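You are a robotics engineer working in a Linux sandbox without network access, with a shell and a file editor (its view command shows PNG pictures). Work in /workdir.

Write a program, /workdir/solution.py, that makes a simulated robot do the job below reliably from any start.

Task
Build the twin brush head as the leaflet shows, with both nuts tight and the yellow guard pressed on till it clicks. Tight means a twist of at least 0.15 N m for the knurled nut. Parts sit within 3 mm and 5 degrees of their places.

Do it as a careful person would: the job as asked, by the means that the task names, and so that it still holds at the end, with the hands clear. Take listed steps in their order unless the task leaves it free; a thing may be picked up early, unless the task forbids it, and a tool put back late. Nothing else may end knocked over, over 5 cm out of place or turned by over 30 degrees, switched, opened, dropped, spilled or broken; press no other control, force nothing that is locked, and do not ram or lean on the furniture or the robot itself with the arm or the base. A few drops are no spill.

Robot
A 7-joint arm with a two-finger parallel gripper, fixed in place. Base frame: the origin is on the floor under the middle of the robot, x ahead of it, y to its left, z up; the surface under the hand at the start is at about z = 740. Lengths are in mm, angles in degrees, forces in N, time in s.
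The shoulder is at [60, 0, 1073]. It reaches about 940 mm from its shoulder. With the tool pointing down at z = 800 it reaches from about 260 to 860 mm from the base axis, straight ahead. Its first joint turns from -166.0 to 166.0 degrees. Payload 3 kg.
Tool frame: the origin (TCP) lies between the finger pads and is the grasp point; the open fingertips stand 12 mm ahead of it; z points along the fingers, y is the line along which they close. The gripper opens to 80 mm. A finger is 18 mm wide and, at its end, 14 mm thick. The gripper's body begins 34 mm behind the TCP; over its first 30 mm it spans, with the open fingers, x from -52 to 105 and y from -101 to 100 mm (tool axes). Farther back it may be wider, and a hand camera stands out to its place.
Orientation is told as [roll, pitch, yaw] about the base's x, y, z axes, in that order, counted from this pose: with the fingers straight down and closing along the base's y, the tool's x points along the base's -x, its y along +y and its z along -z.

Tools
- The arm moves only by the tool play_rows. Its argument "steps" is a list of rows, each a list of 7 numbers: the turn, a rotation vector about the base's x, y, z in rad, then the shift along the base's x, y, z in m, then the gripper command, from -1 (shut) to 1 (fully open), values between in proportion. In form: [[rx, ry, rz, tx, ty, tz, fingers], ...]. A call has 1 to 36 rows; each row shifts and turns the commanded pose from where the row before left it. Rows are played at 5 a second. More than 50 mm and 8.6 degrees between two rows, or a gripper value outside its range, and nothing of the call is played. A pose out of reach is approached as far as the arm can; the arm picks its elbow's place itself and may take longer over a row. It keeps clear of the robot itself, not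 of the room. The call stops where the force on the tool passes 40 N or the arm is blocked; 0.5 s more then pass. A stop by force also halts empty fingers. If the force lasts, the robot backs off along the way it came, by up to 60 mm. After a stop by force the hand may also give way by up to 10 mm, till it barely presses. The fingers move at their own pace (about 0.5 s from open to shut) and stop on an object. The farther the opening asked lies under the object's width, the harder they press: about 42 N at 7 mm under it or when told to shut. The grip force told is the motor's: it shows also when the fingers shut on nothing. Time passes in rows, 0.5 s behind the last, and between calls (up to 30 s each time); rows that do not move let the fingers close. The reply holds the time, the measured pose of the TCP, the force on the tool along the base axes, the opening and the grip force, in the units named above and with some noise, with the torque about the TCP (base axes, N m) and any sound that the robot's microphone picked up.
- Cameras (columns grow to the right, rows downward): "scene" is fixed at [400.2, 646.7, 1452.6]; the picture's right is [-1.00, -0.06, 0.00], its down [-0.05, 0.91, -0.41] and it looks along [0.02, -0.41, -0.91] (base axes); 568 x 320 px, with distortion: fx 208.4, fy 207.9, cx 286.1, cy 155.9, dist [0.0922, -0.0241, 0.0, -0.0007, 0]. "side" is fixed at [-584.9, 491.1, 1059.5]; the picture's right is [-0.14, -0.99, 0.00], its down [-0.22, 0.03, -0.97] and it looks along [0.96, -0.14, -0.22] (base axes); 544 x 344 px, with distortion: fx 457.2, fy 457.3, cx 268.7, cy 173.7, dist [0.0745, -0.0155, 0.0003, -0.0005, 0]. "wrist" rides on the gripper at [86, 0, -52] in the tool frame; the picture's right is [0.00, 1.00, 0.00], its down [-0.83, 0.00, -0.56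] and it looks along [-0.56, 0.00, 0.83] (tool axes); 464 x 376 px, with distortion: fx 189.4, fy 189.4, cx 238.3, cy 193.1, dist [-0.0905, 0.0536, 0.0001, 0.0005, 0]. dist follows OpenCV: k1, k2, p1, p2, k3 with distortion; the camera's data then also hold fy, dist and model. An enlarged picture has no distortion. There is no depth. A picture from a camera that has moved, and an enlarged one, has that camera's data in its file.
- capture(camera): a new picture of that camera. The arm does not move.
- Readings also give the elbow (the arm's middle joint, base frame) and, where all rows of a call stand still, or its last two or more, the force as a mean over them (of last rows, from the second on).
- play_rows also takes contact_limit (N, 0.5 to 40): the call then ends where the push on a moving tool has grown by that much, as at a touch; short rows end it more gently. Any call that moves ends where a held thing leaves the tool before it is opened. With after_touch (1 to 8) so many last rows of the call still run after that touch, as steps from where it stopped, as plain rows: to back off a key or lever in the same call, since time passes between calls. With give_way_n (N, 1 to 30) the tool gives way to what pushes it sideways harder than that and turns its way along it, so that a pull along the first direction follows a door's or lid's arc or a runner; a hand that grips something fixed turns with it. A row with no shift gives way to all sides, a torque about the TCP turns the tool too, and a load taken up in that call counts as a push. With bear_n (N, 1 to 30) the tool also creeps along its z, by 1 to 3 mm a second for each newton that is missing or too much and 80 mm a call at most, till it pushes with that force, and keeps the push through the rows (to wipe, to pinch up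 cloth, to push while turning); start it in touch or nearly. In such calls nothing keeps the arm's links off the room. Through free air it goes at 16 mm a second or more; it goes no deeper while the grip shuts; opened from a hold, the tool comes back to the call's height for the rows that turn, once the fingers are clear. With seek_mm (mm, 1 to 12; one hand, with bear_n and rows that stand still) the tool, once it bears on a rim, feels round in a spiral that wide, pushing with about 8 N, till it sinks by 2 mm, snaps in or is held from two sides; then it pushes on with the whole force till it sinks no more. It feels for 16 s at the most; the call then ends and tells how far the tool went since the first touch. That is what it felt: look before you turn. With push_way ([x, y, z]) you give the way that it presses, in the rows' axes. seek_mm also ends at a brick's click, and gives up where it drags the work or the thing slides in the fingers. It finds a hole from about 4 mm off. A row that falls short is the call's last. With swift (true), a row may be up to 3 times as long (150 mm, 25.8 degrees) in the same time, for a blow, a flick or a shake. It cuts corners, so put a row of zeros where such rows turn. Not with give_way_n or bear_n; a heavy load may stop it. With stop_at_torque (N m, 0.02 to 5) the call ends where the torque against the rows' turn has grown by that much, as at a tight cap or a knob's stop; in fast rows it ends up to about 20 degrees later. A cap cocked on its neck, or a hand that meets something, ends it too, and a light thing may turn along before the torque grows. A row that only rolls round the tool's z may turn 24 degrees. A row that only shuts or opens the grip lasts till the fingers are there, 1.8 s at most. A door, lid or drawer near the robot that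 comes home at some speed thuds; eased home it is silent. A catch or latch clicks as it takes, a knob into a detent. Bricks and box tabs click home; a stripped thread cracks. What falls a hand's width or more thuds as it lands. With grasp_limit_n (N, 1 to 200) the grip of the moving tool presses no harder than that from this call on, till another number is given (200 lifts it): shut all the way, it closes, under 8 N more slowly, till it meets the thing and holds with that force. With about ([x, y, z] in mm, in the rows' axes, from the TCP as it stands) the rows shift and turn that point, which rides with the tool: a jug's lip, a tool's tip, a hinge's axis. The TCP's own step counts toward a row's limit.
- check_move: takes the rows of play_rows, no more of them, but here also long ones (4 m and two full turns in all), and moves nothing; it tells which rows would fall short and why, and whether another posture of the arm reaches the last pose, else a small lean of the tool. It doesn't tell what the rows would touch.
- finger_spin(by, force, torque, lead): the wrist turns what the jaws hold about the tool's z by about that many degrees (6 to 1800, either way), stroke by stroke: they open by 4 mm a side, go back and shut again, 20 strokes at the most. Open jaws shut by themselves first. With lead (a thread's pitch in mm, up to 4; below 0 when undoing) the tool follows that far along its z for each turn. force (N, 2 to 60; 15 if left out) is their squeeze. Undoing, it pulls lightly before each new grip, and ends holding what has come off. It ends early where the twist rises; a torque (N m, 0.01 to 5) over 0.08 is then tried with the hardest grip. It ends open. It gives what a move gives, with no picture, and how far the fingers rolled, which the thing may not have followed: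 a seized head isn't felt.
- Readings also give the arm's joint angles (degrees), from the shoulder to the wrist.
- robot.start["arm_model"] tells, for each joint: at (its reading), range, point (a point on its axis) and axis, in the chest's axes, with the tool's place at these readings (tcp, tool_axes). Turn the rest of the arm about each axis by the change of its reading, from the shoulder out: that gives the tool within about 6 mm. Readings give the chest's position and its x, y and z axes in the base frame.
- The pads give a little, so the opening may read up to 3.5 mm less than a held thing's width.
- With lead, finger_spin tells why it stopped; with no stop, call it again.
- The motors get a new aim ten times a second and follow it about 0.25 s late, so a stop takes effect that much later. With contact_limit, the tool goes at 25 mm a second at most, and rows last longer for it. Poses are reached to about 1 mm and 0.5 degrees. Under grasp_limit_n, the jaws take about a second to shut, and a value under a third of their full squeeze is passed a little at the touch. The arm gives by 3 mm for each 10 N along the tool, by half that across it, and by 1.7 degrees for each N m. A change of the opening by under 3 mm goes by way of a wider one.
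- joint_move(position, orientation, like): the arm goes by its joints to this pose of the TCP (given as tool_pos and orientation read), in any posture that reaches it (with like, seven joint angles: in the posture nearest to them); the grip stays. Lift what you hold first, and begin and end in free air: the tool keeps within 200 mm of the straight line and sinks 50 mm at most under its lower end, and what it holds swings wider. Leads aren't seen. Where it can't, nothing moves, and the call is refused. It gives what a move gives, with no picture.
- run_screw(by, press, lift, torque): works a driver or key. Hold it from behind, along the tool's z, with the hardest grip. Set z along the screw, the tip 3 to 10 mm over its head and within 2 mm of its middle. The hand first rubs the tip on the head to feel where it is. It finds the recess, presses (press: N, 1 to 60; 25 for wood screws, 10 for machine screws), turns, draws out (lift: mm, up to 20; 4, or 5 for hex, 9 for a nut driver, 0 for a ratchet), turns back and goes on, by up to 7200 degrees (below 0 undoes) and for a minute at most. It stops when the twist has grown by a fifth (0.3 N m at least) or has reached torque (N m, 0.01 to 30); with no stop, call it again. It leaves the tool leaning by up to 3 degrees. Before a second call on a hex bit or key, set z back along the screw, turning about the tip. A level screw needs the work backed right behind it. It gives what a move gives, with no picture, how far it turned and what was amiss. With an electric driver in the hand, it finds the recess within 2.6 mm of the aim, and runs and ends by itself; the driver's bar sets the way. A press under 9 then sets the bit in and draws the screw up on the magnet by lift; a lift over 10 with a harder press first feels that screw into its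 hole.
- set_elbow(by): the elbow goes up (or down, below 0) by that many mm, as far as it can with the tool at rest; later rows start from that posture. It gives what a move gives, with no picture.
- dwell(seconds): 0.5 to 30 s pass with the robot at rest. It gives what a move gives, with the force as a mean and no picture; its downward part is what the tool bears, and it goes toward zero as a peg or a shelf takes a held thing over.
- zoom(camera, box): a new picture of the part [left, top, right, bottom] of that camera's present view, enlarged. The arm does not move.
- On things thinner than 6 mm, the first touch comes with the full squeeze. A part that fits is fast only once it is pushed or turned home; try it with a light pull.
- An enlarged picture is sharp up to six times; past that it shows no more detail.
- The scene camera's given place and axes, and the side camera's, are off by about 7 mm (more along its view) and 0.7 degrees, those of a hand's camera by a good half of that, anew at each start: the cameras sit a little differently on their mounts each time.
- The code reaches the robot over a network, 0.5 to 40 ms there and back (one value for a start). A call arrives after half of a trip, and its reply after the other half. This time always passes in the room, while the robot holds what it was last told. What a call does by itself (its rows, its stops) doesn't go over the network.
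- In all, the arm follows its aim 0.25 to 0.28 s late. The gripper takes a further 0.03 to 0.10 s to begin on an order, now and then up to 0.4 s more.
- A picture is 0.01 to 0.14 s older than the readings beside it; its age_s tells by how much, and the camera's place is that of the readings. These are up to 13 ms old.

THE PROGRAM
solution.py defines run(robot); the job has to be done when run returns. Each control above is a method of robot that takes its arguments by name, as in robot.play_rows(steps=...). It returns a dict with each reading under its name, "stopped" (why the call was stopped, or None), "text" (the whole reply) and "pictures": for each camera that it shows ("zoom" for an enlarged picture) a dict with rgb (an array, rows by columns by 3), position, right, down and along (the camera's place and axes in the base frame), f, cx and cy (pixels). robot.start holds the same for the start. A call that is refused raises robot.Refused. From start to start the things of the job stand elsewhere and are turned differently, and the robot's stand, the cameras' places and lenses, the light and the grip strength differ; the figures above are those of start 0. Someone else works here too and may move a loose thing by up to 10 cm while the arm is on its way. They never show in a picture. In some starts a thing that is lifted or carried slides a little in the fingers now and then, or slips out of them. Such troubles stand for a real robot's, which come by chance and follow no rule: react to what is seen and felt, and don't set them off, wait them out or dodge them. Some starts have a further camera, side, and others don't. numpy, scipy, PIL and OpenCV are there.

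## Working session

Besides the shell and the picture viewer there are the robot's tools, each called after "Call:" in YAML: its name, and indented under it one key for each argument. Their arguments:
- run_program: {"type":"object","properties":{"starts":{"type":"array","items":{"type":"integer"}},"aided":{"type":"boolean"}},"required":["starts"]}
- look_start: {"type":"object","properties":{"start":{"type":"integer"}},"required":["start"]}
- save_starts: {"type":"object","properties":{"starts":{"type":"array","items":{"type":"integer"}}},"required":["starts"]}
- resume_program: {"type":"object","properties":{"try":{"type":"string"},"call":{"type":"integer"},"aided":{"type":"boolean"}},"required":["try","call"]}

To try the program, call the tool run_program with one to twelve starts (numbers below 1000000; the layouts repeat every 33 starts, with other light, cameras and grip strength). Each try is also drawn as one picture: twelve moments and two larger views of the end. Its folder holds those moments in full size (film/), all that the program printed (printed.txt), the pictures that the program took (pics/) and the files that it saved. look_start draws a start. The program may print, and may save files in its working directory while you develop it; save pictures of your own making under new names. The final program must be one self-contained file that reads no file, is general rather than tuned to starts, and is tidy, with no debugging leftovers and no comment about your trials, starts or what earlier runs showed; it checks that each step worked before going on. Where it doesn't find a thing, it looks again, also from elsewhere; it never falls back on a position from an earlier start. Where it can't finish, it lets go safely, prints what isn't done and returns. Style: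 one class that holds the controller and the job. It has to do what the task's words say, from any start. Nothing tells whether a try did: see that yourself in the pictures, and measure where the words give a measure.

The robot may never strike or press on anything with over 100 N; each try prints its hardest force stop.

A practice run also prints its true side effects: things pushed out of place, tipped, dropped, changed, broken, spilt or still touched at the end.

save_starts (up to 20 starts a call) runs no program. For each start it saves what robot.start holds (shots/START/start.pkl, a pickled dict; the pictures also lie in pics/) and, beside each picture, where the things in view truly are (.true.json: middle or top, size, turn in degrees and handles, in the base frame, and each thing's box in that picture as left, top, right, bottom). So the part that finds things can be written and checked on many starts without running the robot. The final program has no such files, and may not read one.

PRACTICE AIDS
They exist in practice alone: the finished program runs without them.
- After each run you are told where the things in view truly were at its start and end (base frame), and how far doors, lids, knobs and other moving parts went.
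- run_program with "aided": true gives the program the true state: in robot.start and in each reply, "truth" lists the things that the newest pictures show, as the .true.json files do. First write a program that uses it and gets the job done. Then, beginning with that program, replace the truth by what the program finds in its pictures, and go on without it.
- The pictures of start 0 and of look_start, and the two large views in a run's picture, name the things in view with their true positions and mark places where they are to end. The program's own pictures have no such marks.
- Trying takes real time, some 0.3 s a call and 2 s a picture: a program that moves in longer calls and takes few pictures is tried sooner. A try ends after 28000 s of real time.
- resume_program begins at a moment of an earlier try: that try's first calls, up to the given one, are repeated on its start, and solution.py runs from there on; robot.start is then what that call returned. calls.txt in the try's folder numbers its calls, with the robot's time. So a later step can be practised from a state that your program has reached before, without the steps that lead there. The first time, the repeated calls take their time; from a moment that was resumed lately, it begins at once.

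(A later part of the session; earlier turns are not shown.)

```bash
cd /workdir && cat src/b_edges.py src/c_cal.py
```

```text
    def edges(self, view, image, points, normals, tangents, reach, falling=True):
        """Finds the edge in an image near each point of an outline, within reach to either side of it.

        Gives a function of the points' assumed places that tells their distances from those edges, in mm,
        and the edges' strengths. With 'falling', only a drop along the normal counts as an edge.
        """
        pixels = self.project(view, points)
        across = (self.project(view, points + 0.1 * tangents) - pixels) @ [[0, 1], [-1, 0]]
        across *= (np.sign(np.sum(across * (self.project(view, points + 0.1 * normals) - pixels), 1))
                   / np.linalg.norm(across, axis=1))[:, None]
        pixel_size = (points - view.place) @ view.axes[:, 2] / view.focal[0]
        span = max(reach / np.median(pixel_size), 1.5)
        blur = max(1.0, span / 12)
        steps = np.arange(-span - 3 * blur, span + 3 * blur, blur / 2)
        lines = (pixels[:, None] + steps[:, None] * across[:, None]).astype(np.float32)
        profile = cv2.remap(np.asarray(image, np.float32), lines[..., 0], lines[..., 1], cv2.INTER_LINEAR,
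                            borderMode=cv2.BORDER_CONSTANT, borderValue=(np.nan,) * 3)
        slope = 5 * gaussian_filter1d(profile, 2, axis=1, order=1, mode="nearest")
        slope = np.nan_to_num(-slope if falling else np.linalg.norm(np.atleast_3d(slope), axis=2))
        peak = np.argmax(slope * np.where(np.abs(steps) < span, 1 - 0.5 * (steps / span) ** 2, 0), 1)
        peak, rows = np.clip(peak, 2, len(steps) - 3), np.arange(len(points))
        peak += np.argmax([slope[rows, peak + k] for k in (-1, 0, 1)], 0) - 1
        before, top, after = (slope[rows, peak + k] for k in (-1, 0, 1))
        shift = steps[peak] + blur / 4 * (before - after) / np.minimum(before - 2 * top + after, -1e-9)
        strength = np.where((top >= before) & (top >= after), np.maximum(top, 0), 0)
        shift = np.where(strength > 0, shift, 0)
        return (lambda places: (np.sum((self.project(view, places) - pixels) * across, 1) - shift) * pixel_size), strength

    def clear_of_spindles(self, view, points):
        """Which points the camera sees past the bare spindles."""
        sight = view.place - points
        sight = (sight * ((self.bench_z + STUD_Z - points[:, 2]) / sight[:, 2])[:, None])[:, :2]
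        clear = np.ones(len(points), bool)
        for xy in SPINDLES:
            offset = self.placed(self.kit, [*xy, 0])[:2] - points[:, :2]
            share = np.clip(np.sum(offset * sight, 1) / np.maximum(np.sum(sight ** 2, 1), 1e-6), 0, 1)
            clear &= np.linalg.norm(share[:, None] * sight - offset, axis=1) > 8.5
        return clear

    def washers_in(self, view):
        """The pixels at which a view shows the middles of the two washers, sought widely round their assumed places."""
        washers, around = (np.vstack([self.ring(radius, WASHER_Z, xy) for xy in SPINDLES]) for radius in (9, 14))
        probes = [(self.grey, washers, 1.0), (self.grey, around, -0.5), (self.green, around, 0.5)]
        pose, _ = self.match([view], probes, self.kit, 45, 1, self.kit[2] + np.arange(-6, 6.1, 1.5))
        return self.project(view, self.placed(pose, np.c_[SPINDLES, [WASHER_Z] * 2]))

    def fit_housing(self, views):
        """Fits the housing's pose, the bench's height and the camera's mount to the washers and stud tops."""
        def adopt(x):
            self.kit, self.bench_z, self.mount_error = x[:3], x[3], x[4:]
            for view in views:
                self.correct(view, self.mount_error)

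        def rough_misfit(x):
            adopt(x)
            middles = self.placed(self.kit, np.c_[SPINDLES, [WASHER_Z] * 2])
            gaps = [(self.project(view, middles) - pixels) / view.focal * ((middles - view.place) @ view.axes[:, 2:])
                    for view, pixels in zip(views, sighted)]
            return np.r_[np.ravel(gaps), (x[3] - BENCH_Z) * 0.5, x[4:7] * 0.08, x[7:] * 0.8]

        def misfit(x):
            adopt(x)
            return np.concatenate([gap(self.placed(self.kit, points))[good] for gap, points, good in found]
                                  + [[(x[3] - BENCH_Z) * 0.3], x[4:7] * 0.02, x[7:] * 0.2])

        spokes = np.vstack([self.ring(1, count=36)] * 2)
        washers = np.vstack([self.ring(WASHER_RADIUS, WASHER_Z, xy, 36) for xy in SPINDLES])
        studs = np.vstack([self.ring(STUD_TOP_RADIUS, STUD_Z, xy, 36) for xy in SPINDLES])
        sighted = [self.washers_in(view) for view in views]
        x = least_squares(rough_misfit, np.r_[self.kit, self.bench_z, self.mount_error], loss="soft_l1").x
        for reach in (4, 2, 1.5, 1, 0.7):
            adopt(x)
            found, normals = [], spokes @ self.turn("z", self.kit[2]).T
            tangents = np.cross([0, 0, 1], normals)
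            for view in views:
                points = self.placed(self.kit, washers)
                gap, strength = self.edges(view, view.rgb[..., 0] / 150, points, normals, tangents, reach)
                found.append((gap, washers, (strength > 0.05) & self.clear_of_spindles(view, points)))
                if reach <= 2:
                    colours = np.dstack([2 * view.a, 2 * view.b, view.light])
                    gap, strength = self.edges(view, colours, self.placed(self.kit, studs), normals, tangents,
                                               reach, falling=False)
                    found.append((gap, studs, strength > 0.08))
            x = least_squares(misfit, x, loss="cauchy", f_scale=reach / 6, max_nfev=15).x
        return np.sum(np.abs(misfit(x)) < 0.25) / (len(views) * (len(washers) + len(studs)))

    def calibrate(self):
        """Looks at the housing from all round, which tells its place and how the camera sits on the hand."""
        for nudge in (0, 20):
            middle = self.placed(self.kit, [0, 0, 0])
            corners = self.placed(self.kit, [[x, y, z] for x in (-42, 42) for y in (-18, 18) for z in (DECK_Z, STUD_Z + 8)])
            views = []
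            for turned, pitch, back in ((-75, 0, 0), (-20, -22, 25), (15, 0, -50), (60, 28, -30),
                                        (105, 0, 10), (150, -22, 0), (185, 10, -10)):
                yaw = self.bearing(middle) + turned - nudge
                self.travel(middle - back * self.heading(yaw) + [0, 0, 195], yaw, pitch, rest=5)
                views.append(self.look(corners))
            if self.fit_housing(views) > 0.4:
                return
            self.bench_z, self.mount_error = BENCH_Z, np.zeros(6)
            self.find_housing()
        raise RuntimeError("the housing could not be measured")
```

```bash
cd /workdir && cat src/d_parts.py src/e_survey.py
```

```text
    # ------------------------------------------------------------------ measuring a part

    def outline(self, kind, sight=(0.0, 0.0, 1.0)):
        """Points and normals of the edges of a part's face, as seen from a direction; a hex bore has a flat toward x."""
        part = PARTS[kind]
        spokes = self.ring(1, count=48)
        if kind == "guard":
            x, y = FLANGE_HALF
            holes = [part.bore * spokes[::2] + [pin, 0, 0] for pin in GUARD_PINS[:, 0]]
            rim = ([[along, y, 0] for along in np.linspace(3 - x, x - 3, 32)]
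                   + [[end, across, 0] for end in (-x, x) for across in np.linspace(5 - y, y - 2, 8)])
            outward = np.repeat([[0, 1, 0], [-1, 0, 0], [1, 0, 0]], (32, 8, 8), 0)
            return np.vstack([*holes, rim]), np.vstack([spokes[::2], spokes[::2], outward])
        if part.hexagon:
            normals = np.repeat(self.ring(1, count=6), 8, 0)
            bore = part.bore * normals + np.tile(np.linspace(-2.8, 2.8, 8), 6)[:, None] * np.cross([0, 0, 1], normals)
            return np.vstack([part.face * spokes, bore]), np.vstack([spokes, normals])
        slant, (outer, inner) = (spokes @ sight / sight[2])[:, None], part.chamfers
        rim = np.where(np.abs(slant + 0.3) < 0.7, part.face * spokes - [0, 0, outer], (part.face - outer) * spokes)
        bore = np.where(slant < 1, part.bore * spokes - [0, 0, inner], (part.bore + inner) * spokes)
        return np.vstack([rim, bore]), np.vstack([spokes, spokes])

    def fit_face(self, view, kind, middle, axes, reach, slack):
        """Fits a part's top face to a picture, from a guess of its middle and axes that is good to 'reach'.

        'slack' is how far the height (mm) and the tilts about the guess's x and y (degrees) may be off.
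        Gives the middle, the axes and which points of the outline were seen there.
        """
        points, normals = self.outline(kind, (view.place - middle) @ axes)
        logs = np.log(view.rgb + 8)

        cell, span = 0.25, PARTS[kind].face + 1
        plane = self.grid((0, 0), reach + span, cell, -self.bench_z) @ axes.T + middle
        flat = cv2.GaussianBlur(self.sample(view, logs, plane), (0, 0), 1.5)
        down, right = np.nan_to_num(np.gradient(flat, axis=(0, 1)))
        margin, best = round(span / cell), (-1, None)
        size = len(flat) - 2 * margin
        spins = range(-30, 30, 5) if PARTS[kind].hexagon else np.arange(-5, 5.1, 0.5) if kind == "guard" else (0,)
        for spin in spins:
            score, turn = np.zeros((size, size)), self.turn("z", spin)
            for (column, row, _), normal in zip(np.rint(points @ turn.T / cell).astype(int) + margin, normals @ turn.T):
                window = np.s_[row:row + size, column:column + size]
                score += np.sqrt(np.linalg.norm(right[window] * normal[0] + down[window] * normal[1], axis=2))
            row, column = np.unravel_index(score.argmax(), score.shape)
            if score.max() > best[0]:
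                best = (score.max(), np.array([(column - size // 2) * cell, (row - size // 2) * cell, 0, 0, 0, spin]))

        def pose(x):
            return middle + axes @ x[:3], axes @ self.turn("xy", x[3:5]) @ self.turn("z", x[5])

        def misfit(x):
            centre, turned = pose(x)
            gaps = near / 3 * np.arctan(gap(centre + points @ turned.T)[good] / (near / 3))
            return np.r_[gaps, 0.3 * x[2:5] / slack, x[5] * (len(spins) == 1)]

        x = best[1]
        for near in (1.0, 0.7, 0.4, 0.3):
            centre, turned = pose(x)
            outward = normals @ turned.T
            gap, strength = self.edges(view, logs, centre + points @ turned.T, outward,
                                       np.cross(turned[:, 2], outward), near, falling=False)
            good = strength > 0.05
            x = least_squares(misfit, x, max_nfev=20).x
        good[good] = np.abs(misfit(x)[:-4]) < 0.1
        return *pose(x), good

    def measure(self, kind, middle, axes, reach, slack=(0.3, 0.3, 0.3), share=0.45):
        """Looks closely at a part's face where it is thought to be; None unless a share of its outline is seen."""
        outline = self.outline(kind)[0]
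        view = self.look(middle + np.vstack([outline + offset for offset in self.ring(reach + 4, count=8)]) @ axes.T)
        middle, axes, seen = self.fit_face(view, kind, middle, axes, reach, np.array(slack))
        return SimpleNamespace(middle=middle, axes=axes, seen=seen, view=view) if seen.mean() > share else None

    # ------------------------------------------------------------------ the bench

    def likeness(self, view, kind, points):
        """For each cell of a grid on the bench, how much a view looks as if such a part stood there (0 to 1)."""
        part, grey = PARTS[kind], self.grey(view)
        paint = {"steel wheel": grey * self.ramp(view.light, -0.5, -0.25),
                 "brass wheel": self.yellow(view),
                 "red wheel": self.red(view),
                 "collar": grey * self.ramp(view.light, 0.15, -0.25),
                 "nut": grey * self.ramp(view.light, -0.4, -0.05),
                 "roller": grey * self.ramp(view.light, 0.0, 0.25)}[kind]
        layers = self.sample(view, np.dstack([paint, grey, view.light, self.bare(view)]), points + [0, 0, part.height])
        paint, grey, light, bare = np.moveaxis(np.nan_to_num(layers), 2, 0)
        away = np.hypot(*self.grid((0, 0), part.width / 2 + 8, CELL, 0)[..., :2].T)

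        def band(layer, inner, outer):
            kernel = ((away >= inner) & (away <= outer)).astype(np.float32)
            return cv2.filter2D(np.ascontiguousarray(layer), -1, kernel / kernel.sum())

        face = (part.bore + 1.3, part.face - 0.7)
        alone = band(bare, part.width / 2 + 3, part.width / 2 + 8)
        score = ((self.ramp(alone, 0.35, 0.8) if kind in ("collar", "nut") else self.ramp(alone, 0.1, 0.5))
                 * self.ramp(band(light, *face) - band(light, 0, part.bore - 1), 0.0, 0.3 if kind == "collar" else 0.7))
        if "wheel" in kind:
            return (score * band(paint, 14, 20.5) ** 2 * band(grey, *face)
                    * self.ramp(band(light, 14, 20.5) - band(light, 23.5, 27), 0.0, 0.2))
        return score * band(paint, *face) ** 2 * (1 - 0.3 * band(paint, part.face + 1.5, part.face + 4.5))

    def look_down_on(self, target):
        """A wide picture of the bench round a point, from as nearly above it as the arm reaches."""
        bearing = self.bearing(target)
        distance = np.clip(self.radius(target) + 55, 420, 700)
        pitch = 16 - np.degrees(np.arctan2(min(self.radius(target), 850) + 68 - distance, 320))
        point = SHOULDER + distance * self.heading(bearing)
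        self.travel([point[0], point[1], self.bench_z + 255], bearing, float(np.clip(pitch, -12, 25)), rest=2)
        return self.enlarged()

    def parts_in(self, views, points):
        """The round parts that two or more views agree on, likeliest first."""
        found, parts = [], []
        for kind in list(PARTS)[1:]:
            scores = np.sort([self.likeness(view, kind, points) for view in views], 0)
            score = np.sqrt(np.maximum(scores[-1] * scores[-2], 0))
            peaks = (score > 0.2) & (score == cv2.dilate(score, np.ones((11, 11))))
            found += [SimpleNamespace(kind=kind, pose=np.array([x, y, 0]), score=value)
                      for value, (x, y, _) in zip(score[peaks], points[peaks])]
        for part in sorted(found, key=lambda part: -part.score):
            if all(np.linalg.norm(part.pose - other.pose) > (PARTS[part.kind].width + PARTS[other.kind].width) / 2 - 4
                   for other in parts):
                parts.append(part)
        return parts

    def guard_points(self):
        """Points on the guard's plate, wings and flange."""
        wall = ([[x, PLATE_Y] for x in np.linspace(-PLATE_HALF, PLATE_HALF, 9)]
                + [[x, y] for x in (-PLATE_HALF, PLATE_HALF) for y in (WING_Y + 12, WING_Y + 1.5)])
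        return np.array([[*xy, z] for xy in wall for z in (FLANGE_Z - 2, 50, PLATE_Z - 2)]
                        + [[x, FLANGE_HALF[1] - 1.5, FLANGE_Z - 2] for x in np.linspace(-50, 50, 9)])

    def guard_pose(self, views, near, reach):
        probes = [(self.yellow, self.guard_points(), 1.0)]
        pose, _ = self.match(views, probes, near, reach, 2, np.arange(0, 360, 3))
        return self.match(views, probes, pose, 5, 1, pose[2] + np.arange(-4, 4.1, 1))

    def guard_in(self, views, points):
        points = points[::2, ::2] + [0, 0, 50]
        seen = self.seen(views, self.deep_yellow, points)
        heap = cv2.GaussianBlur(seen.min(0).filled(0) * np.minimum(seen.count(0), 2), (0, 0), 6)
        pose, score = self.guard_pose(views, points[np.unravel_index(heap.argmax(), heap.shape)], 90)
        return [SimpleNamespace(kind="guard", pose=pose, score=max(self.ramp(score, 0.9, 1.0), 0.4))] if score > 0.4 else []

    def needed(self, kind):
        return sum(place.kind == kind for place in self.places()[len(self.fitted):])

    def missing(self):
        return [kind for kind in PARTS if sum(part.kind == kind for part in self.stock) < self.needed(kind)]

    @staticmethod
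    def extent(kind):
        return 70.0 if kind == "guard" else PARTS[kind].width / 2

    def covered(self, points, parts, margin):
        """Which points lie over the housing or over one of some parts."""
        over = np.all(np.abs(self.in_kit(points)[..., :2] - [0, -4]) < np.array([80, 63]) + margin, -1)
        for part in parts:
            plan = cKDTree(self.placed(part.pose, self.body(part.kind))[:, :2])
            over |= np.isfinite(plan.query(points[..., :2], distance_upper_bound=margin + 12 * (part.kind == "guard"))[0])
        return over

    def within_easy_reach(self, xy):
        return abs(self.lean_needed([*xy[:2], self.bench_z + WHEEL.hold])) <= 6

    def leaflet_in(self, points, things):
        """Points on the slope of the leaflet, taken to be the largest thing behind the housing."""
        cells = self.in_kit(points)
        _, labels, stats, _ = cv2.connectedComponentsWithStats((things & (cells[..., 1] > 140)).astype(np.uint8))
        if stats[1:, 4].max(initial=0) < 500:
            return np.zeros((0, 3))
        cells = cells[labels == 1 + stats[1:, 4].argmax()]
        foot = np.percentile(cells[:, 1], 1)
        left, right = np.percentile(cells[cells[:, 1] < foot + 40, 0], (0.5, 99.5))
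        sheet = self.filled((left, 0, 0), (right, 0, LEAFLET_TOP), 8)
        sheet[:, 1] = foot + LEAFLET_LEDGE + sheet[:, 2] / LEAFLET_SLOPE
        return self.placed(self.kit, sheet)

    def survey(self):
        """Looks the bench over and keeps in the stock the parts that stand where they stood.

        Notes what else is on the bench and where there is room. Gives the spots that deserve a closer look.
        """
        nudge = 60 * self.heading(np.array(137.0 * self.misses))[:2] * (self.misses > 0)
        self.upset, origin = False, self.pos
        columns = range(-340, 500, 195)
        targets = [(x, y) for y, way in ((-200, 1), (-45, -1), (110, 1)) for x in columns[::way]]
        views = [self.look_down_on(self.placed(self.kit, [*(nudge + target), 0])) for target in targets]
        points = self.grid(self.placed(self.kit, [40, -75, 0]), 620, CELL, 0)
        found = self.guard_in(views, points) + [part for part in self.parts_in(views, points)
                                                if np.abs(self.in_kit(part.pose)[:2]).max() > 70]
        points, cell = points[::2, ::2], 2 * CELL
        low, high = (self.seen(views, self.bare, points + [0, 0, z]) for z in (11, 50))
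        things = (low.max(0).filled(0) < 0.5) | (low.count(0) < 2)
        if self.clutter is None:
            found = [part for kind in PARTS for part in [p for p in found if p.kind == kind][:self.needed(kind)]]
            self.clutter = cv2.dilate((things & ~self.covered(points, found, 10)).astype(np.uint8), np.ones((3, 3))) > 0
            self.leaflet = self.leaflet_in(points, things & ~self.covered(points, found, 10) & (low.count(0) > 1))
            self.stock = [part for part in found if part.score > SURE]
        self.stock = [part for part in found if (part.score > SURE or part.kind != "guard") and any(
            old.kind == part.kind and np.linalg.norm((old.pose - part.pose)[:2]) < 6 for old in self.stock)]

        known = self.covered(points, self.stock, 8)
        depth = self.in_kit(points)[..., 1]
        others = things & ~known & (depth > np.percentile(depth[~things], 1))
        tall = others & (high.max(0).filled(1) < 0.5) & (high.count(0) > 1)
        tall &= np.isinf(cKDTree(self.leaflet[:, :2]).query(points[..., :2], distance_upper_bound=LEAFLET_LEDGE + 15)[0])
        self.litter = np.vstack([points[others & (low.count(0) > 1)] + [0, 0, 12]]
                                + [points[::2, ::2][tall[::2, ::2]] + [0, 0, z] for z in (40, 70)])
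        clear = cv2.distanceTransform((~things | known).astype(np.uint8), cv2.DIST_L2, 5) * cell
        self.room = np.dstack([points[..., :2], clear])[::4, ::4][clear[::4, ::4] > 25]
        return self.doubtful_spots(found, points, cell, others & ~self.clutter & (low.count(0) > 1), origin)

    def doubtful_spots(self, found, points, cell, new, origin):
        """Where a missing part may be: at finds that are not in the stock, at what is new in the map, on the housing."""
        unchanged = cKDTree(points[self.clutter][:, :2])
        doubts = [(part.score, self.placed(part.pose, [0, 0, 0])) for part in found
                  if all(part is not other for other in self.stock) and unchanged.query(part.pose[:2])[0] > cell]
        new = cv2.morphologyEx(new.astype(np.uint8), cv2.MORPH_OPEN, np.ones((2, 2)))
        _, labels, stats, _ = cv2.connectedComponentsWithStats(new)
        doubts += [(min(area * cell ** 2 / 400, 0.6), points[labels == label].mean(0))
                   for label, area in enumerate(stats[:, 4]) if label]
        doubts.append((0.35, self.placed(self.kit, [0, 0, 0])))
        spots = []
        for _, spot in sorted(doubts, key=lambda doubt: np.linalg.norm((doubt[1] - origin)[:2]) / 1000 - doubt[0]):
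            if 220 < self.radius(spot) < 900 and all(np.linalg.norm(spot - other) > 25 for other in spots):
                spots.append(spot)
        return spots
```

```bash
cd /workdir && cat src/f_solid.py src/g_stray.py src/h_pick.py
```

```text
    # ------------------------------------------------------------------ what is in the way

    @staticmethod
    def filled(low, high, spacing=5.0):
        """Points that fill a box."""
        steps = [np.linspace(a, b, int(np.ceil((b - a) / spacing)) + 1) for a, b in zip(low, high)]
        return np.stack(np.meshgrid(*steps), -1).reshape(-1, 3)

    def drum(self, radius, bottom, top, centre=(0.0, 0.0)):
        """Points that fill an upright cylinder."""
        return np.vstack([self.ring(r, z, centre, int(1.4 * r) + 3) for r in np.arange(radius, 0, -5.0)
                          for z in np.linspace(bottom, top, int((top - bottom) / 5) + 2)])

    def body(self, kind):
        """Points that fill a part, from its foot."""
        if kind != "guard":
            return self.drum(PARTS[kind].width / 2, 0, PARTS[kind].height)
        x, y = FLANGE_HALF
        return np.vstack([self.filled((-PLATE_HALF, PLATE_Y, 0), (PLATE_HALF, PLATE_Y, PLATE_Z)),
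                          self.filled((-x, -y, 0), (x, y, FLANGE_Z))]
                         + [self.filled((end, WING_Y, 0), (end, PLATE_Y, PLATE_Z)) for end in (-PLATE_HALF, PLATE_HALF)])

    def solids(self):
        """Points that fill the housing, what is fitted to it, the leaflet and the parts of the stock."""
        kit = ([self.filled(*block) for block in BLOCKS]
               + [self.drum(7, DECK_Z, HEX_Z, xy) for xy in SPINDLES] + [self.drum(4, HEX_Z, STUD_Z, xy) for xy in SPINDLES]
               + [self.drum(4, DECK_Z, ROLLER_PIN_Z, xy) for xy in ROLLER_PINS]
               + [self.drum(4, DECK_Z, GUARD_PIN_Z, xy) for xy in GUARD_PINS]
               + [self.body(place.kind) + [*place.xy, place.seat] for place in self.fitted])
        return np.vstack([self.placed(self.kit, np.vstack(kit)), self.leaflet]
                         + [self.placed(part.pose, self.body(part.kind)) for part in self.stock])

    def arm_for(self, point, axes):
        """The middles of the balls that stand for wrist and forearm at a pose of the tool; None if it is out of reach."""
        ahead, hub = axes[:, 2], point - WRIST_BACK * axes[:, 2]
        left = side = self.heading(self.bearing(hub) + 90)
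        for _ in range(3):
            wrist = hub - WRIST_ASIDE * np.cross(ahead, side)
            span, line = np.linalg.norm(wrist - SHOULDER), self.unit(wrist - SHOULDER)
            bend = (np.arccos(min((span ** 2 + FOREARM ** 2 - UPPER_ARM ** 2) / (2 * span * FOREARM), 1))
                    + np.radians(FOREARM_KINK))
            forearm = np.cos(bend) * line + np.sin(bend) * self.unit(line * line[2] - [0, 0, 1])
            normal = np.cross(forearm, ahead)
            side = self.unit(normal * np.sign(normal @ left) + 0.15 * (left - (left @ ahead) * ahead))
        fold = np.degrees(np.arctan2(normal @ side, forearm @ ahead))
        turn = self.nearest_yaw(np.degrees(np.arctan2(-axes[:, 0] @ side, -axes[:, 0] @ np.cross(ahead, side))), 50)
        if (WRIST_NEAR < span < WRIST_FAR + 6 and -22 < fold < 135 and side @ left > 0.35
                and YAW_RANGE[0] - 3 <= turn <= YAW_RANGE[1] + 3):
            return wrist - ARM[:, :1] * forearm + ARM[:, 1:2] * side
        return None

    @staticmethod
    def hand(opening):
        return np.vstack([FINGER + np.array([0, 0, 1, 1, 0]) * opening / 2, HAND])

    def hand_below(self, axes, opening):
        """How far the lowest point of the hand lies under the TCP."""
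        (x, y, z), boxes = -axes[2], self.hand(opening)
        return np.max(np.maximum(boxes[:, 0] * x, boxes[:, 1] * x) + boxes[:, 3] * abs(y) + boxes[:, 4] * z)

    def clearance(self, points, point, axes, opening, arm=None):
        """The least distance from some points to the hand at a pose. That to the arm, known less well, counts a third."""
        x, y, z = ((points - point) @ axes).T[..., None]
        low, high, inner, outer, front = self.hand(opening).T
        gaps = np.maximum([np.maximum(low - x, x - high), np.maximum(inner - np.abs(y), np.abs(y) - outer), z - front], 0)
        least = np.sqrt(np.sum(gaps ** 2, 0).min(initial=1e4))
        return least if arm is None else ((cdist(points, arm) - ARM[:, 2]) / 3).min(initial=least)

    @staticmethod
    def around(points, centre, distance=330.0):
        return points[np.linalg.norm(points[:, :2] - centre[:2], axis=1) < distance]

    # ------------------------------------------------------------------ parts that lie anyhow

    def paint(self, view, kind):
        """Where a view may show a part of a kind, from whichever side."""
        red, yellow = self.red(view), self.yellow(view)
        if kind in ("guard", "brass wheel", "red wheel"):
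            return red if kind == "red wheel" else yellow
        deck = self.green(view) * self.ramp(view.light, -1.3, -1.0)
        plain = np.maximum(1 - np.max([self.bare(view), deck, red, yellow], 0), self.grey(view) * (1 - deck))
        dark, light = {"steel wheel": (-9, -8), "collar": (0.15, -0.25), "nut": (-1.2, -0.7), "roller": (-0.6, -0.3)}[kind]
        return plain * self.ramp(view.light, dark, light)

    def rims(self, kind):
        """Points, tangents and the two surface normals along the edges of a round part that is seen from +x."""
        profile = np.array(PARTS[kind].profile) - [0, PARTS[kind].height / 2]
        spokes, up = self.ring(1, count=16), np.array([0.0, 0.0, 1.0])
        slopes = self.unit(np.diff(profile, axis=0))
        normals = [rise * spokes - run * up for run, rise in slopes[[0, *range(len(slopes)), -1]]]
        rims = [(r * spokes + z * up, np.cross(up, spokes), np.stack(normals[k:k + 2], 1))
                for k, (r, z) in enumerate(profile)]
        for (r, low), (other, high) in zip(profile, profile[1:]):
            if r == other:
                line = self.filled((0, r, low + 1), (0, r, high - 1), 3)
                count = 2 * len(line)
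                rims.append((np.vstack([line, line * [1, -1, 1]]), np.tile(up, (count, 1)),
                             np.tile([1.0, 0, 0], (count, 2, 1))))
        if kind == "nut":
            front = self.heading(np.linspace(-40, 40, 7))
            rims += [(12 * front + z * up, np.tile(up, (7, 1)), np.stack([front, front], 1)) for z in (-2, 3, 8)]
        return [np.concatenate(column) for column in zip(*rims)]

    def guard_rims(self):
        """Points and tangents along the edges of the guard, from its middle."""
        x, y = FLANGE_HALF
        paths = [[(side * PLATE_HALF, *yz)
                  for yz in ((PLATE_Y, 0), (WING_Y, 0), (WING_Y, PLATE_Z), (PLATE_Y, PLATE_Z), (PLATE_Y, 0))]
                 for side in (-1, 1)]
        paths += [[(-PLATE_HALF, PLATE_Y, z), (PLATE_HALF, PLATE_Y, z)] for z in (0, PLATE_Z)]
        paths += [[(-x, -y, z), (-x, y, z), (x, y, z), (x, -y, z)] for z in (0, FLANGE_Z)]
        lines = [np.linspace(a, b, int(np.linalg.norm(np.subtract(a, b)) / 12) + 3)[1:-1]
                 for path in paths for a, b in zip(path, path[1:])]
        tangents = [np.tile(self.unit(line[-1] - line[0]), (len(line), 1)) for line in lines]
        return np.vstack(lines) - self.middle_of("guard"), np.vstack(tangents)

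    def judge(self, view, kind, blur):
        """A function that tells how well poses (middles, axes) of a part agree with a view blurred by some mm."""
        blur *= view.focal[0] / (view.place[2] - self.bench_z)
        paint = cv2.GaussianBlur(self.paint(view, kind).astype(np.float32), (0, 0), blur)
        slopes = np.gradient(cv2.GaussianBlur(np.log(view.rgb + 8), (0, 0), blur) * blur, axis=(1, 0))

        def spread(middles, axes, points):
            return middles[:, None] + points @ axes.transpose(0, 2, 1)

        def painted(*pose):
            return np.nan_to_num(self.sample(view, paint, spread(*pose))).mean(1)

        def outlined(middles, axes, points, tangents):
            edge = spread(middles, axes, points)
            along = self.unit(self.project(view, spread(middles, axes, points + tangents / 2)) - self.project(view, edge))
            right, down = (np.nan_to_num(self.sample(view, slope, edge)) for slope in slopes)
            crossing = (np.linalg.norm(right * along[..., 1:] - down * along[..., :1], axis=2)
                        - np.linalg.norm(right * along[..., :1] + down * along[..., 1:], axis=2))
            return np.tanh(np.maximum(crossing, 0) / 0.07)

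        if kind == "guard":
            walls, rims = 0.95 * (self.guard_points() - self.middle_of(kind)), self.guard_rims()
            return lambda *pose: 0.5 * painted(*pose, walls) + 0.6 * outlined(*pose, *rims).mean(1)
        radius, half = PARTS[kind].width / 2, PARTS[kind].height / 2
        inside = np.vstack([self.ring(r, z, count=10) for r in (0.6 * radius, radius - 2) for z in (2 - half, 0, half - 2)])
        outside = np.vstack([self.ring(radius + 2, count=20)] + [self.filled((0, y, -half), (0, y, half))
                                                                 for y in (-radius - 2, radius + 2)])
        outside[:20, 2] = -(half + 2) * np.sign(outside[:20, 0])
        face = np.vstack([self.ring(share * radius, half, count=10) for share in (0.55, 0.75)])
        points, tangents, normals = self.rims(kind)

        def agreement(middles, axes):
            up, ray = axes[..., 2], self.unit(view.place - middles)
            side = self.unit(np.cross(up, ray))
            axes = np.stack([np.cross(side, up), side, up], 2)
            sight = np.einsum("nij,ni->nj", axes, ray)
            shown = np.einsum("mkj,nj->nmk", normals, sight).max(2) > 0.1
            edges = np.sum(outlined(middles, axes, points, tangents) * shown, 1) / shown.sum(1)
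            facing = axes * np.stack([np.ones(len(up)), np.ones(len(up)), np.sign(sight[:, 2])], 1)[:, None]
            mirrored = self.ramp(np.abs(up[:, 2]), 0.7, 0.9) * (kind == "nut")   # the side of a standing nut shows the bench
            filled = (1 - mirrored) * painted(middles, axes, inside) + mirrored * 0.9 * painted(middles, facing, face)
            return 0.6 * filled - 0.4 * painted(middles, facing, outside) + 0.6 * edges

        return agreement

    @staticmethod
    def middle_of(kind):
        return np.array([0, PLATE_Y, PLATE_Z / 2] if kind == "guard" else [0, 0, PARTS[kind].height / 2])

    def fit_stray(self, views, kind, voxels, taken):
        """The pose at which a part of a kind agrees best with the views, among voxels and clear of what is 'taken'."""
        size = 40 if kind == "guard" else PARTS[kind].width / 2
        half = PARTS[kind].height / 2
        if kind == "guard":
            probes, corners = 0.9 * (self.guard_points() - self.middle_of(kind)), self.guard_rims()[0]
        else:
            probes = np.vstack([self.ring(size - 3.5, z, count=10) for z in (3.5 - half, half - 3.5)])
            corners = np.vstack([self.ring(r, z - half) for r, z in PARTS[kind].profile[1:-1]])
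        judges = {blur: [self.judge(view, kind, blur * (1 + (kind == "guard"))) for view in views]
                  for blur in (2.5, 1.0, 0.4)}

        def best_of(middles, axes, blur, count):
            points = middles[:, None] + probes @ axes.transpose(0, 2, 1)
            clash = np.isfinite(taken.query(points, distance_upper_bound=3)[0])
            lowest, slant = middles[:, 2] + (axes[:, 2] @ corners.T).min(1) - self.bench_z, axes[:, 2, 2] ** 2
            resting = np.exp(-np.minimum(lowest ** 2, (lowest - DECK_Z) ** 2) / 6 - 50 * slant * (1 - slant))
            scores = (np.mean([judge(middles, axes) for judge in judges[blur]], 0)
                      - clash.mean(1) + np.minimum(lowest + 1, 0) / 20 + 0.06 * resting)
            order = np.argsort(-scores)[:count]
            return middles[order], axes[order], scores[order]

        def refine(middles, axes, stages):
            for blur, step in stages:
                picks = np.arange(240) % len(middles)
                jitter = step * self.chance.normal(size=(2, 240, 3)) * (np.arange(240) >= len(middles))[:, None]
                middles, axes, scores = best_of(middles[picks] + 0.6 * jitter[0],
                                                Rotation.from_rotvec(jitter[1] / size).as_matrix() @ axes[picks], blur, 20)
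            return SimpleNamespace(kind=kind, middle=middles[0], axes=axes[0], score=scores[0])

        shown = np.sort(self.seen(views, lambda view: self.paint(view, kind),
                                  voxels.reshape(len(voxels), -1, 3)).filled(0), 0)
        hull = gaussian_filter(shown[:2].mean(0).reshape(voxels.shape[:3]), size / 12)
        odds = hull.ravel().astype(float) ** 4 * np.isinf(taken.query(voxels.reshape(-1, 3), distance_upper_bound=7)[0])
        if odds.max() < 0.2 ** 4:
            return SimpleNamespace(kind=kind, score=0.0)
        middles = self.chance.choice(voxels.reshape(-1, 3), 1200, p=odds / odds.sum())
        turns = Rotation.random(1200, random_state=self.chance).as_matrix()
        middles[:4] = self.placed(self.kit, [[*xy, z + half] for xy in SPINDLES for z in (HEX_Z, STUD_Z - 4)])
        turns[:200] = np.eye(3)
        fine = [(1.0, step) for step in (2, 1.5, 1)] + [(0.4, step) for step in (1, 0.7, 0.5, 0.3)]
        coarse = [(2.5, size * share) for share in (0.35, 0.3, 0.25, 0.2, 0.15, 0.1)]
        first = refine(*best_of(middles, turns, 2.5, 60)[:2], coarse + fine)
        fits = [first]
        if kind == "guard":
            for resting in ((0, 0), (180, 0), (90, 0), (-102, 0), (0, 90), (0, -90)):
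                turns = Rotation.from_euler("xyz", [(*resting, yaw) for yaw in np.arange(0, 360, 0.3)],
                                            degrees=True).as_matrix()
                middles[:, 2] = self.bench_z - (corners @ turns[0, 2]).min()
                fits.append(refine(*best_of(middles, turns, 2.5, 30)[:2], coarse + fine))
            best = max(fits, key=lambda fit: fit.score)
            fits += [refine(best.middle[None], (best.axes @ self.turn("y", angle))[None], coarse + fine)
                     for angle in (90, 180, 270)]
        elif kind in ("nut", "collar") and first.score > 0.4:
            middles = first.middle + self.chance.normal(size=(1200, 3))
            for chosen in (np.abs(turns[:, 2, 2]) < 0.4, np.abs(turns[:, 2, 2]) > 0.7):
                fits.append(refine(*best_of(middles[chosen], turns[chosen], 1.0, 30)[:2], fine))
                if kind == "nut":
                    fits.append(refine(fits[-1].middle[None], (fits[-1].axes @ self.turn("x", 180))[None], fine))
        return max(fits, key=lambda fit: fit.score)

    def examine(self, spot):
        """Looks at a spot from all round. Gives the missing part that lies there, with its middle and axes, or None."""
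        kinds, housing = self.missing(), np.linalg.norm(spot[:2] - self.kit[:2]) < 1
        reach, height = (108, 160) if housing else (40, 160 if self.covered(spot, [], 25) else 60)
        span = reach + (70 if "guard" in kinds else 10 if housing else 25)
        views, self.grip = [], 1.0
        for turn in (-80, 10, 100, 190):
            yaw = self.bearing(spot) + turn
            point = spot - 40 * self.heading(yaw)
            point = SHOULDER + np.clip(self.radius(point), 330, 770) * self.heading(self.bearing(point))
            if (spot - point) @ self.heading(yaw) > -25:
                self.travel([*point[:2], self.bench_z + 215], yaw, rest=3)
                views.append(self.look(np.vstack([self.ring(span, self.bench_z + 15, spot[:2]),
                                                  self.ring(span / 2, self.bench_z + height, spot[:2])])))
        voxels = np.stack([self.grid(spot, reach, 4, z) for z in range(4, height, 4)])
        taken = cKDTree(self.solids())
        stray = max((self.fit_stray(views, kind, voxels, taken) for kind in kinds), key=lambda fit: fit.score)
        if stray.score < (0.7 if stray.kind == "guard" else 0.75):
            return None
        if stray.kind not in ("nut", "guard") and stray.axes[2, 2] < 0:
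            stray.axes = stray.axes @ self.turn("x", 180)
        return stray

    # ------------------------------------------------------------------ picking up

    def set_opening(self, opening):
        self.grip = float(np.clip(opening / 40 - 1, -1, 1))
        self.play([[0, 0, 0, 0, 0, 0, self.grip]] * 2)

    def gripping(self):
        return max(self.held.width - 6, 0.8) < self.reading["finger_gap"] < self.held.width + 2.5

    def inspect(self, part):
        """Hovers over a part of the stock and corrects its pose. Gives a wide view, or None if the part is gone."""
        bearing = self.bearing(part.pose)
        spot = SHOULDER + np.clip(self.radius(part.pose) + 20, 340, 760) * self.heading(bearing)
        self.travel([*spot[:2], self.bench_z + CARRY_Z + 35], bearing, rest=3)
        view = self.enlarged()
        if part.kind == "guard":
            part.pose, score = self.guard_pose([view], part.pose, 14)
            return view if score > 0.8 else None
        points = self.grid(part.pose, 50, CELL, 0)
        score = self.likeness(view, part.kind, points) * (np.linalg.norm(points[..., :2] - part.pose[:2], axis=2) < 10)
        if score.max() < 0.1:
            return None
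        part.pose[:2] = points[np.unravel_index(score.argmax(), score.shape)][:2]
        return view

    def grasp_point(self, part, along):
        return self.placed(part.pose, [along, PLATE_Y * (part.kind == "guard"), PARTS[part.kind].hold])

    def yaw_allowed(self, yaw, point):
        return YAW_RANGE[0] <= self.nearest_yaw(yaw - self.bearing(point), 50) <= YAW_RANGE[1]

    def plan_grasp(self, part, view):
        """The yaw of the upright hand, and the place along the guard, that keep it clearest; None if there is no room."""
        opening, bearing = PARTS[part.kind].width + 16, self.bearing(part.pose)
        solids, litter = self.around(self.solids(), part.pose, 200), self.around(self.litter, part.pose, 200)
        above = self.grid(part.pose, 140, 3, 50)
        yellow = above[self.sample(view, self.deep_yellow(view), above) > 0.5]
        pads = np.array([[x, side * (opening / 2 + y), 10]
                         for x in range(-12, 13, 4) for y in range(-2, 19, 4) for side in (-1, 1)])
        bare, plans = self.bare(view), []
        if part.kind == "guard":
            options = [(self.nearest_yaw(part.pose[2] + half, bearing + 50), GUARD_GRIP_X, half == 0) for half in (0, 180)]
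        else:
            options = [(bearing + turn, 0.0, abs(turn - 45) / 1000) for turn in np.arange(YAW_RANGE[0], YAW_RANGE[1] + 1, 5)]
        for yaw, along, cost in options:
            point = self.grasp_point(part, along)
            axes = self.leaning(point, yaw)
            gap = self.clearance(solids, point, axes, opening)
            if gap > 3 and self.yaw_allowed(yaw, point) and abs(self.lean_needed(point)) <= 6:
                cost += 2 * self.ramp(gap, 20, 0) ** 2 + self.ramp(self.clearance(litter, point, axes, opening), 10, 0)
                if part.kind != "guard":
                    cost += (5 * np.nan_to_num(1 - self.sample(view, bare, (point + pads @ axes.T)[None])).mean()
                             + 0.3 * self.ramp(self.clearance(yellow, point, axes, opening), 10, 0)
                             + (axes[2, 1] / 0.15) ** 2)
                plans.append((cost, yaw, along))
        return min(plans)[1:] if plans else None

    def grasp(self, part, yaw, along):
        """Takes a part that stands on the bench; False, with the hand back up, if that fails."""
        size, point = PARTS[part.kind], self.grasp_point(part, along)
        self.grip = (size.width + 16) / 40 - 1
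        self.travel([*point[:2], self.safe_height()], yaw)
        upright = self.turn("z", part.pose[2] if part.kind == "guard" else yaw)
        face = (self.follow([(point + [0, 0, 55], self.leaning(point, yaw))], step=25, rest=3)
                and self.measure(part.kind, self.placed(part.pose, [0, 0, size.height]), upright, 5))
        if face:
            part.pose = np.array([*face.middle[:2], self.yaw_of(face.axes)])
            if part.kind == "guard":
                yaw = self.nearest_yaw(part.pose[2], yaw, 180)
            point = self.grasp_point(part, along)
            axes = self.leaning(point, yaw)
            point[2] += 2 * abs(axes[2, 0]) + (size.width / 2 + 15) * abs(axes[2, 1])
        if not (face and self.follow([(point + [0, 0, 30], axes)], step=10)
                and self.follow([(point, axes)], step=4, rest=1, contact_limit=8)):
            self.awkward.append(part.pose[:2].copy())
            self.rise()
            return False
        self.set_opening(0)
        spin = self.nearest_yaw(part.pose[2] - yaw, 0)
        offset = (face.middle - self.pos) @ self.axes
        offset[1] = -PLATE_Y * np.cos(np.radians(spin)) * (part.kind == "guard")
        self.held = SimpleNamespace(kind=part.kind, width=size.width, depth=size.hold + 3, offset=offset, spin=spin,
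                                    axes=self.attitude(0, np.degrees(np.arcsin(self.axes[2, 0]))).T)
        if self.gripping():
            self.rise()
        if not self.gripping():
            self.let_go()
        return self.held is not None

    def take(self, kind):
        """One try at lifting a part of a kind from the stock."""
        part = min((part for part in self.stock if part.kind == kind), default=None,
                   key=lambda part: np.linalg.norm(part.pose[:2] - self.kit[:2]))
        if part is None:
            return False
        self.stock = [other for other in self.stock if other is not part]
        view = self.inspect(part)
        if view is None:
            return False
        plan = self.plan_grasp(part, view)
        if plan is None:
            self.relocate(part)
        return plan is not None and self.grasp(part, *plan)

    # ------------------------------------------------------------------ the part in the hand

    def face_in_hand(self):
        return self.pos + self.axes @ self.held.offset

    def foot_height(self):
        return self.face_in_hand()[2] - PARTS[self.held.kind].height - self.bench_z

    def tilt_in_hand(self):
        return np.degrees(np.arccos(min(-self.held.axes[2, 2], 1)))

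    def check_hold(self):
        """Measures how the part sits in the hand; False if it is not seen there."""
        held = self.held
        guess = self.axes @ held.axes @ self.turn("z", 180 * round(held.spin / 180))
        face = self.gripping() and self.measure(held.kind, self.face_in_hand(), guess, 8, (3, 1, 5))
        if face:
            turned = self.axes.T @ face.axes
            held.offset = (face.middle - self.pos) @ self.axes
            held.spin = np.degrees(np.arctan2(turned[1, 0], turned[1, 1]))
            held.axes = turned @ self.turn("z", -held.spin)
        return bool(face)

    def aim(self, foot, yaw):
        """The tool's pose, at a yaw, that stands the held part upright on a point."""
        axes = self.turn("z", yaw) @ self.held.axes.T
        return foot + [0, 0, PARTS[self.held.kind].height] - axes @ self.held.offset, axes

    def carry(self, point, yaw):
        """Brings the tool over a point, at the carrying height; False if the part is lost on the way."""
        self.travel([*point[:2], self.safe_height()], self.nearest_yaw(yaw, self.bearing(point) + 50))
        return self.gripping()

    def let_go(self):
        self.set_opening(self.held.width + (5 if self.held.kind == "guard" else 8))
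        self.held = None
        self.rise(rest=3)
```

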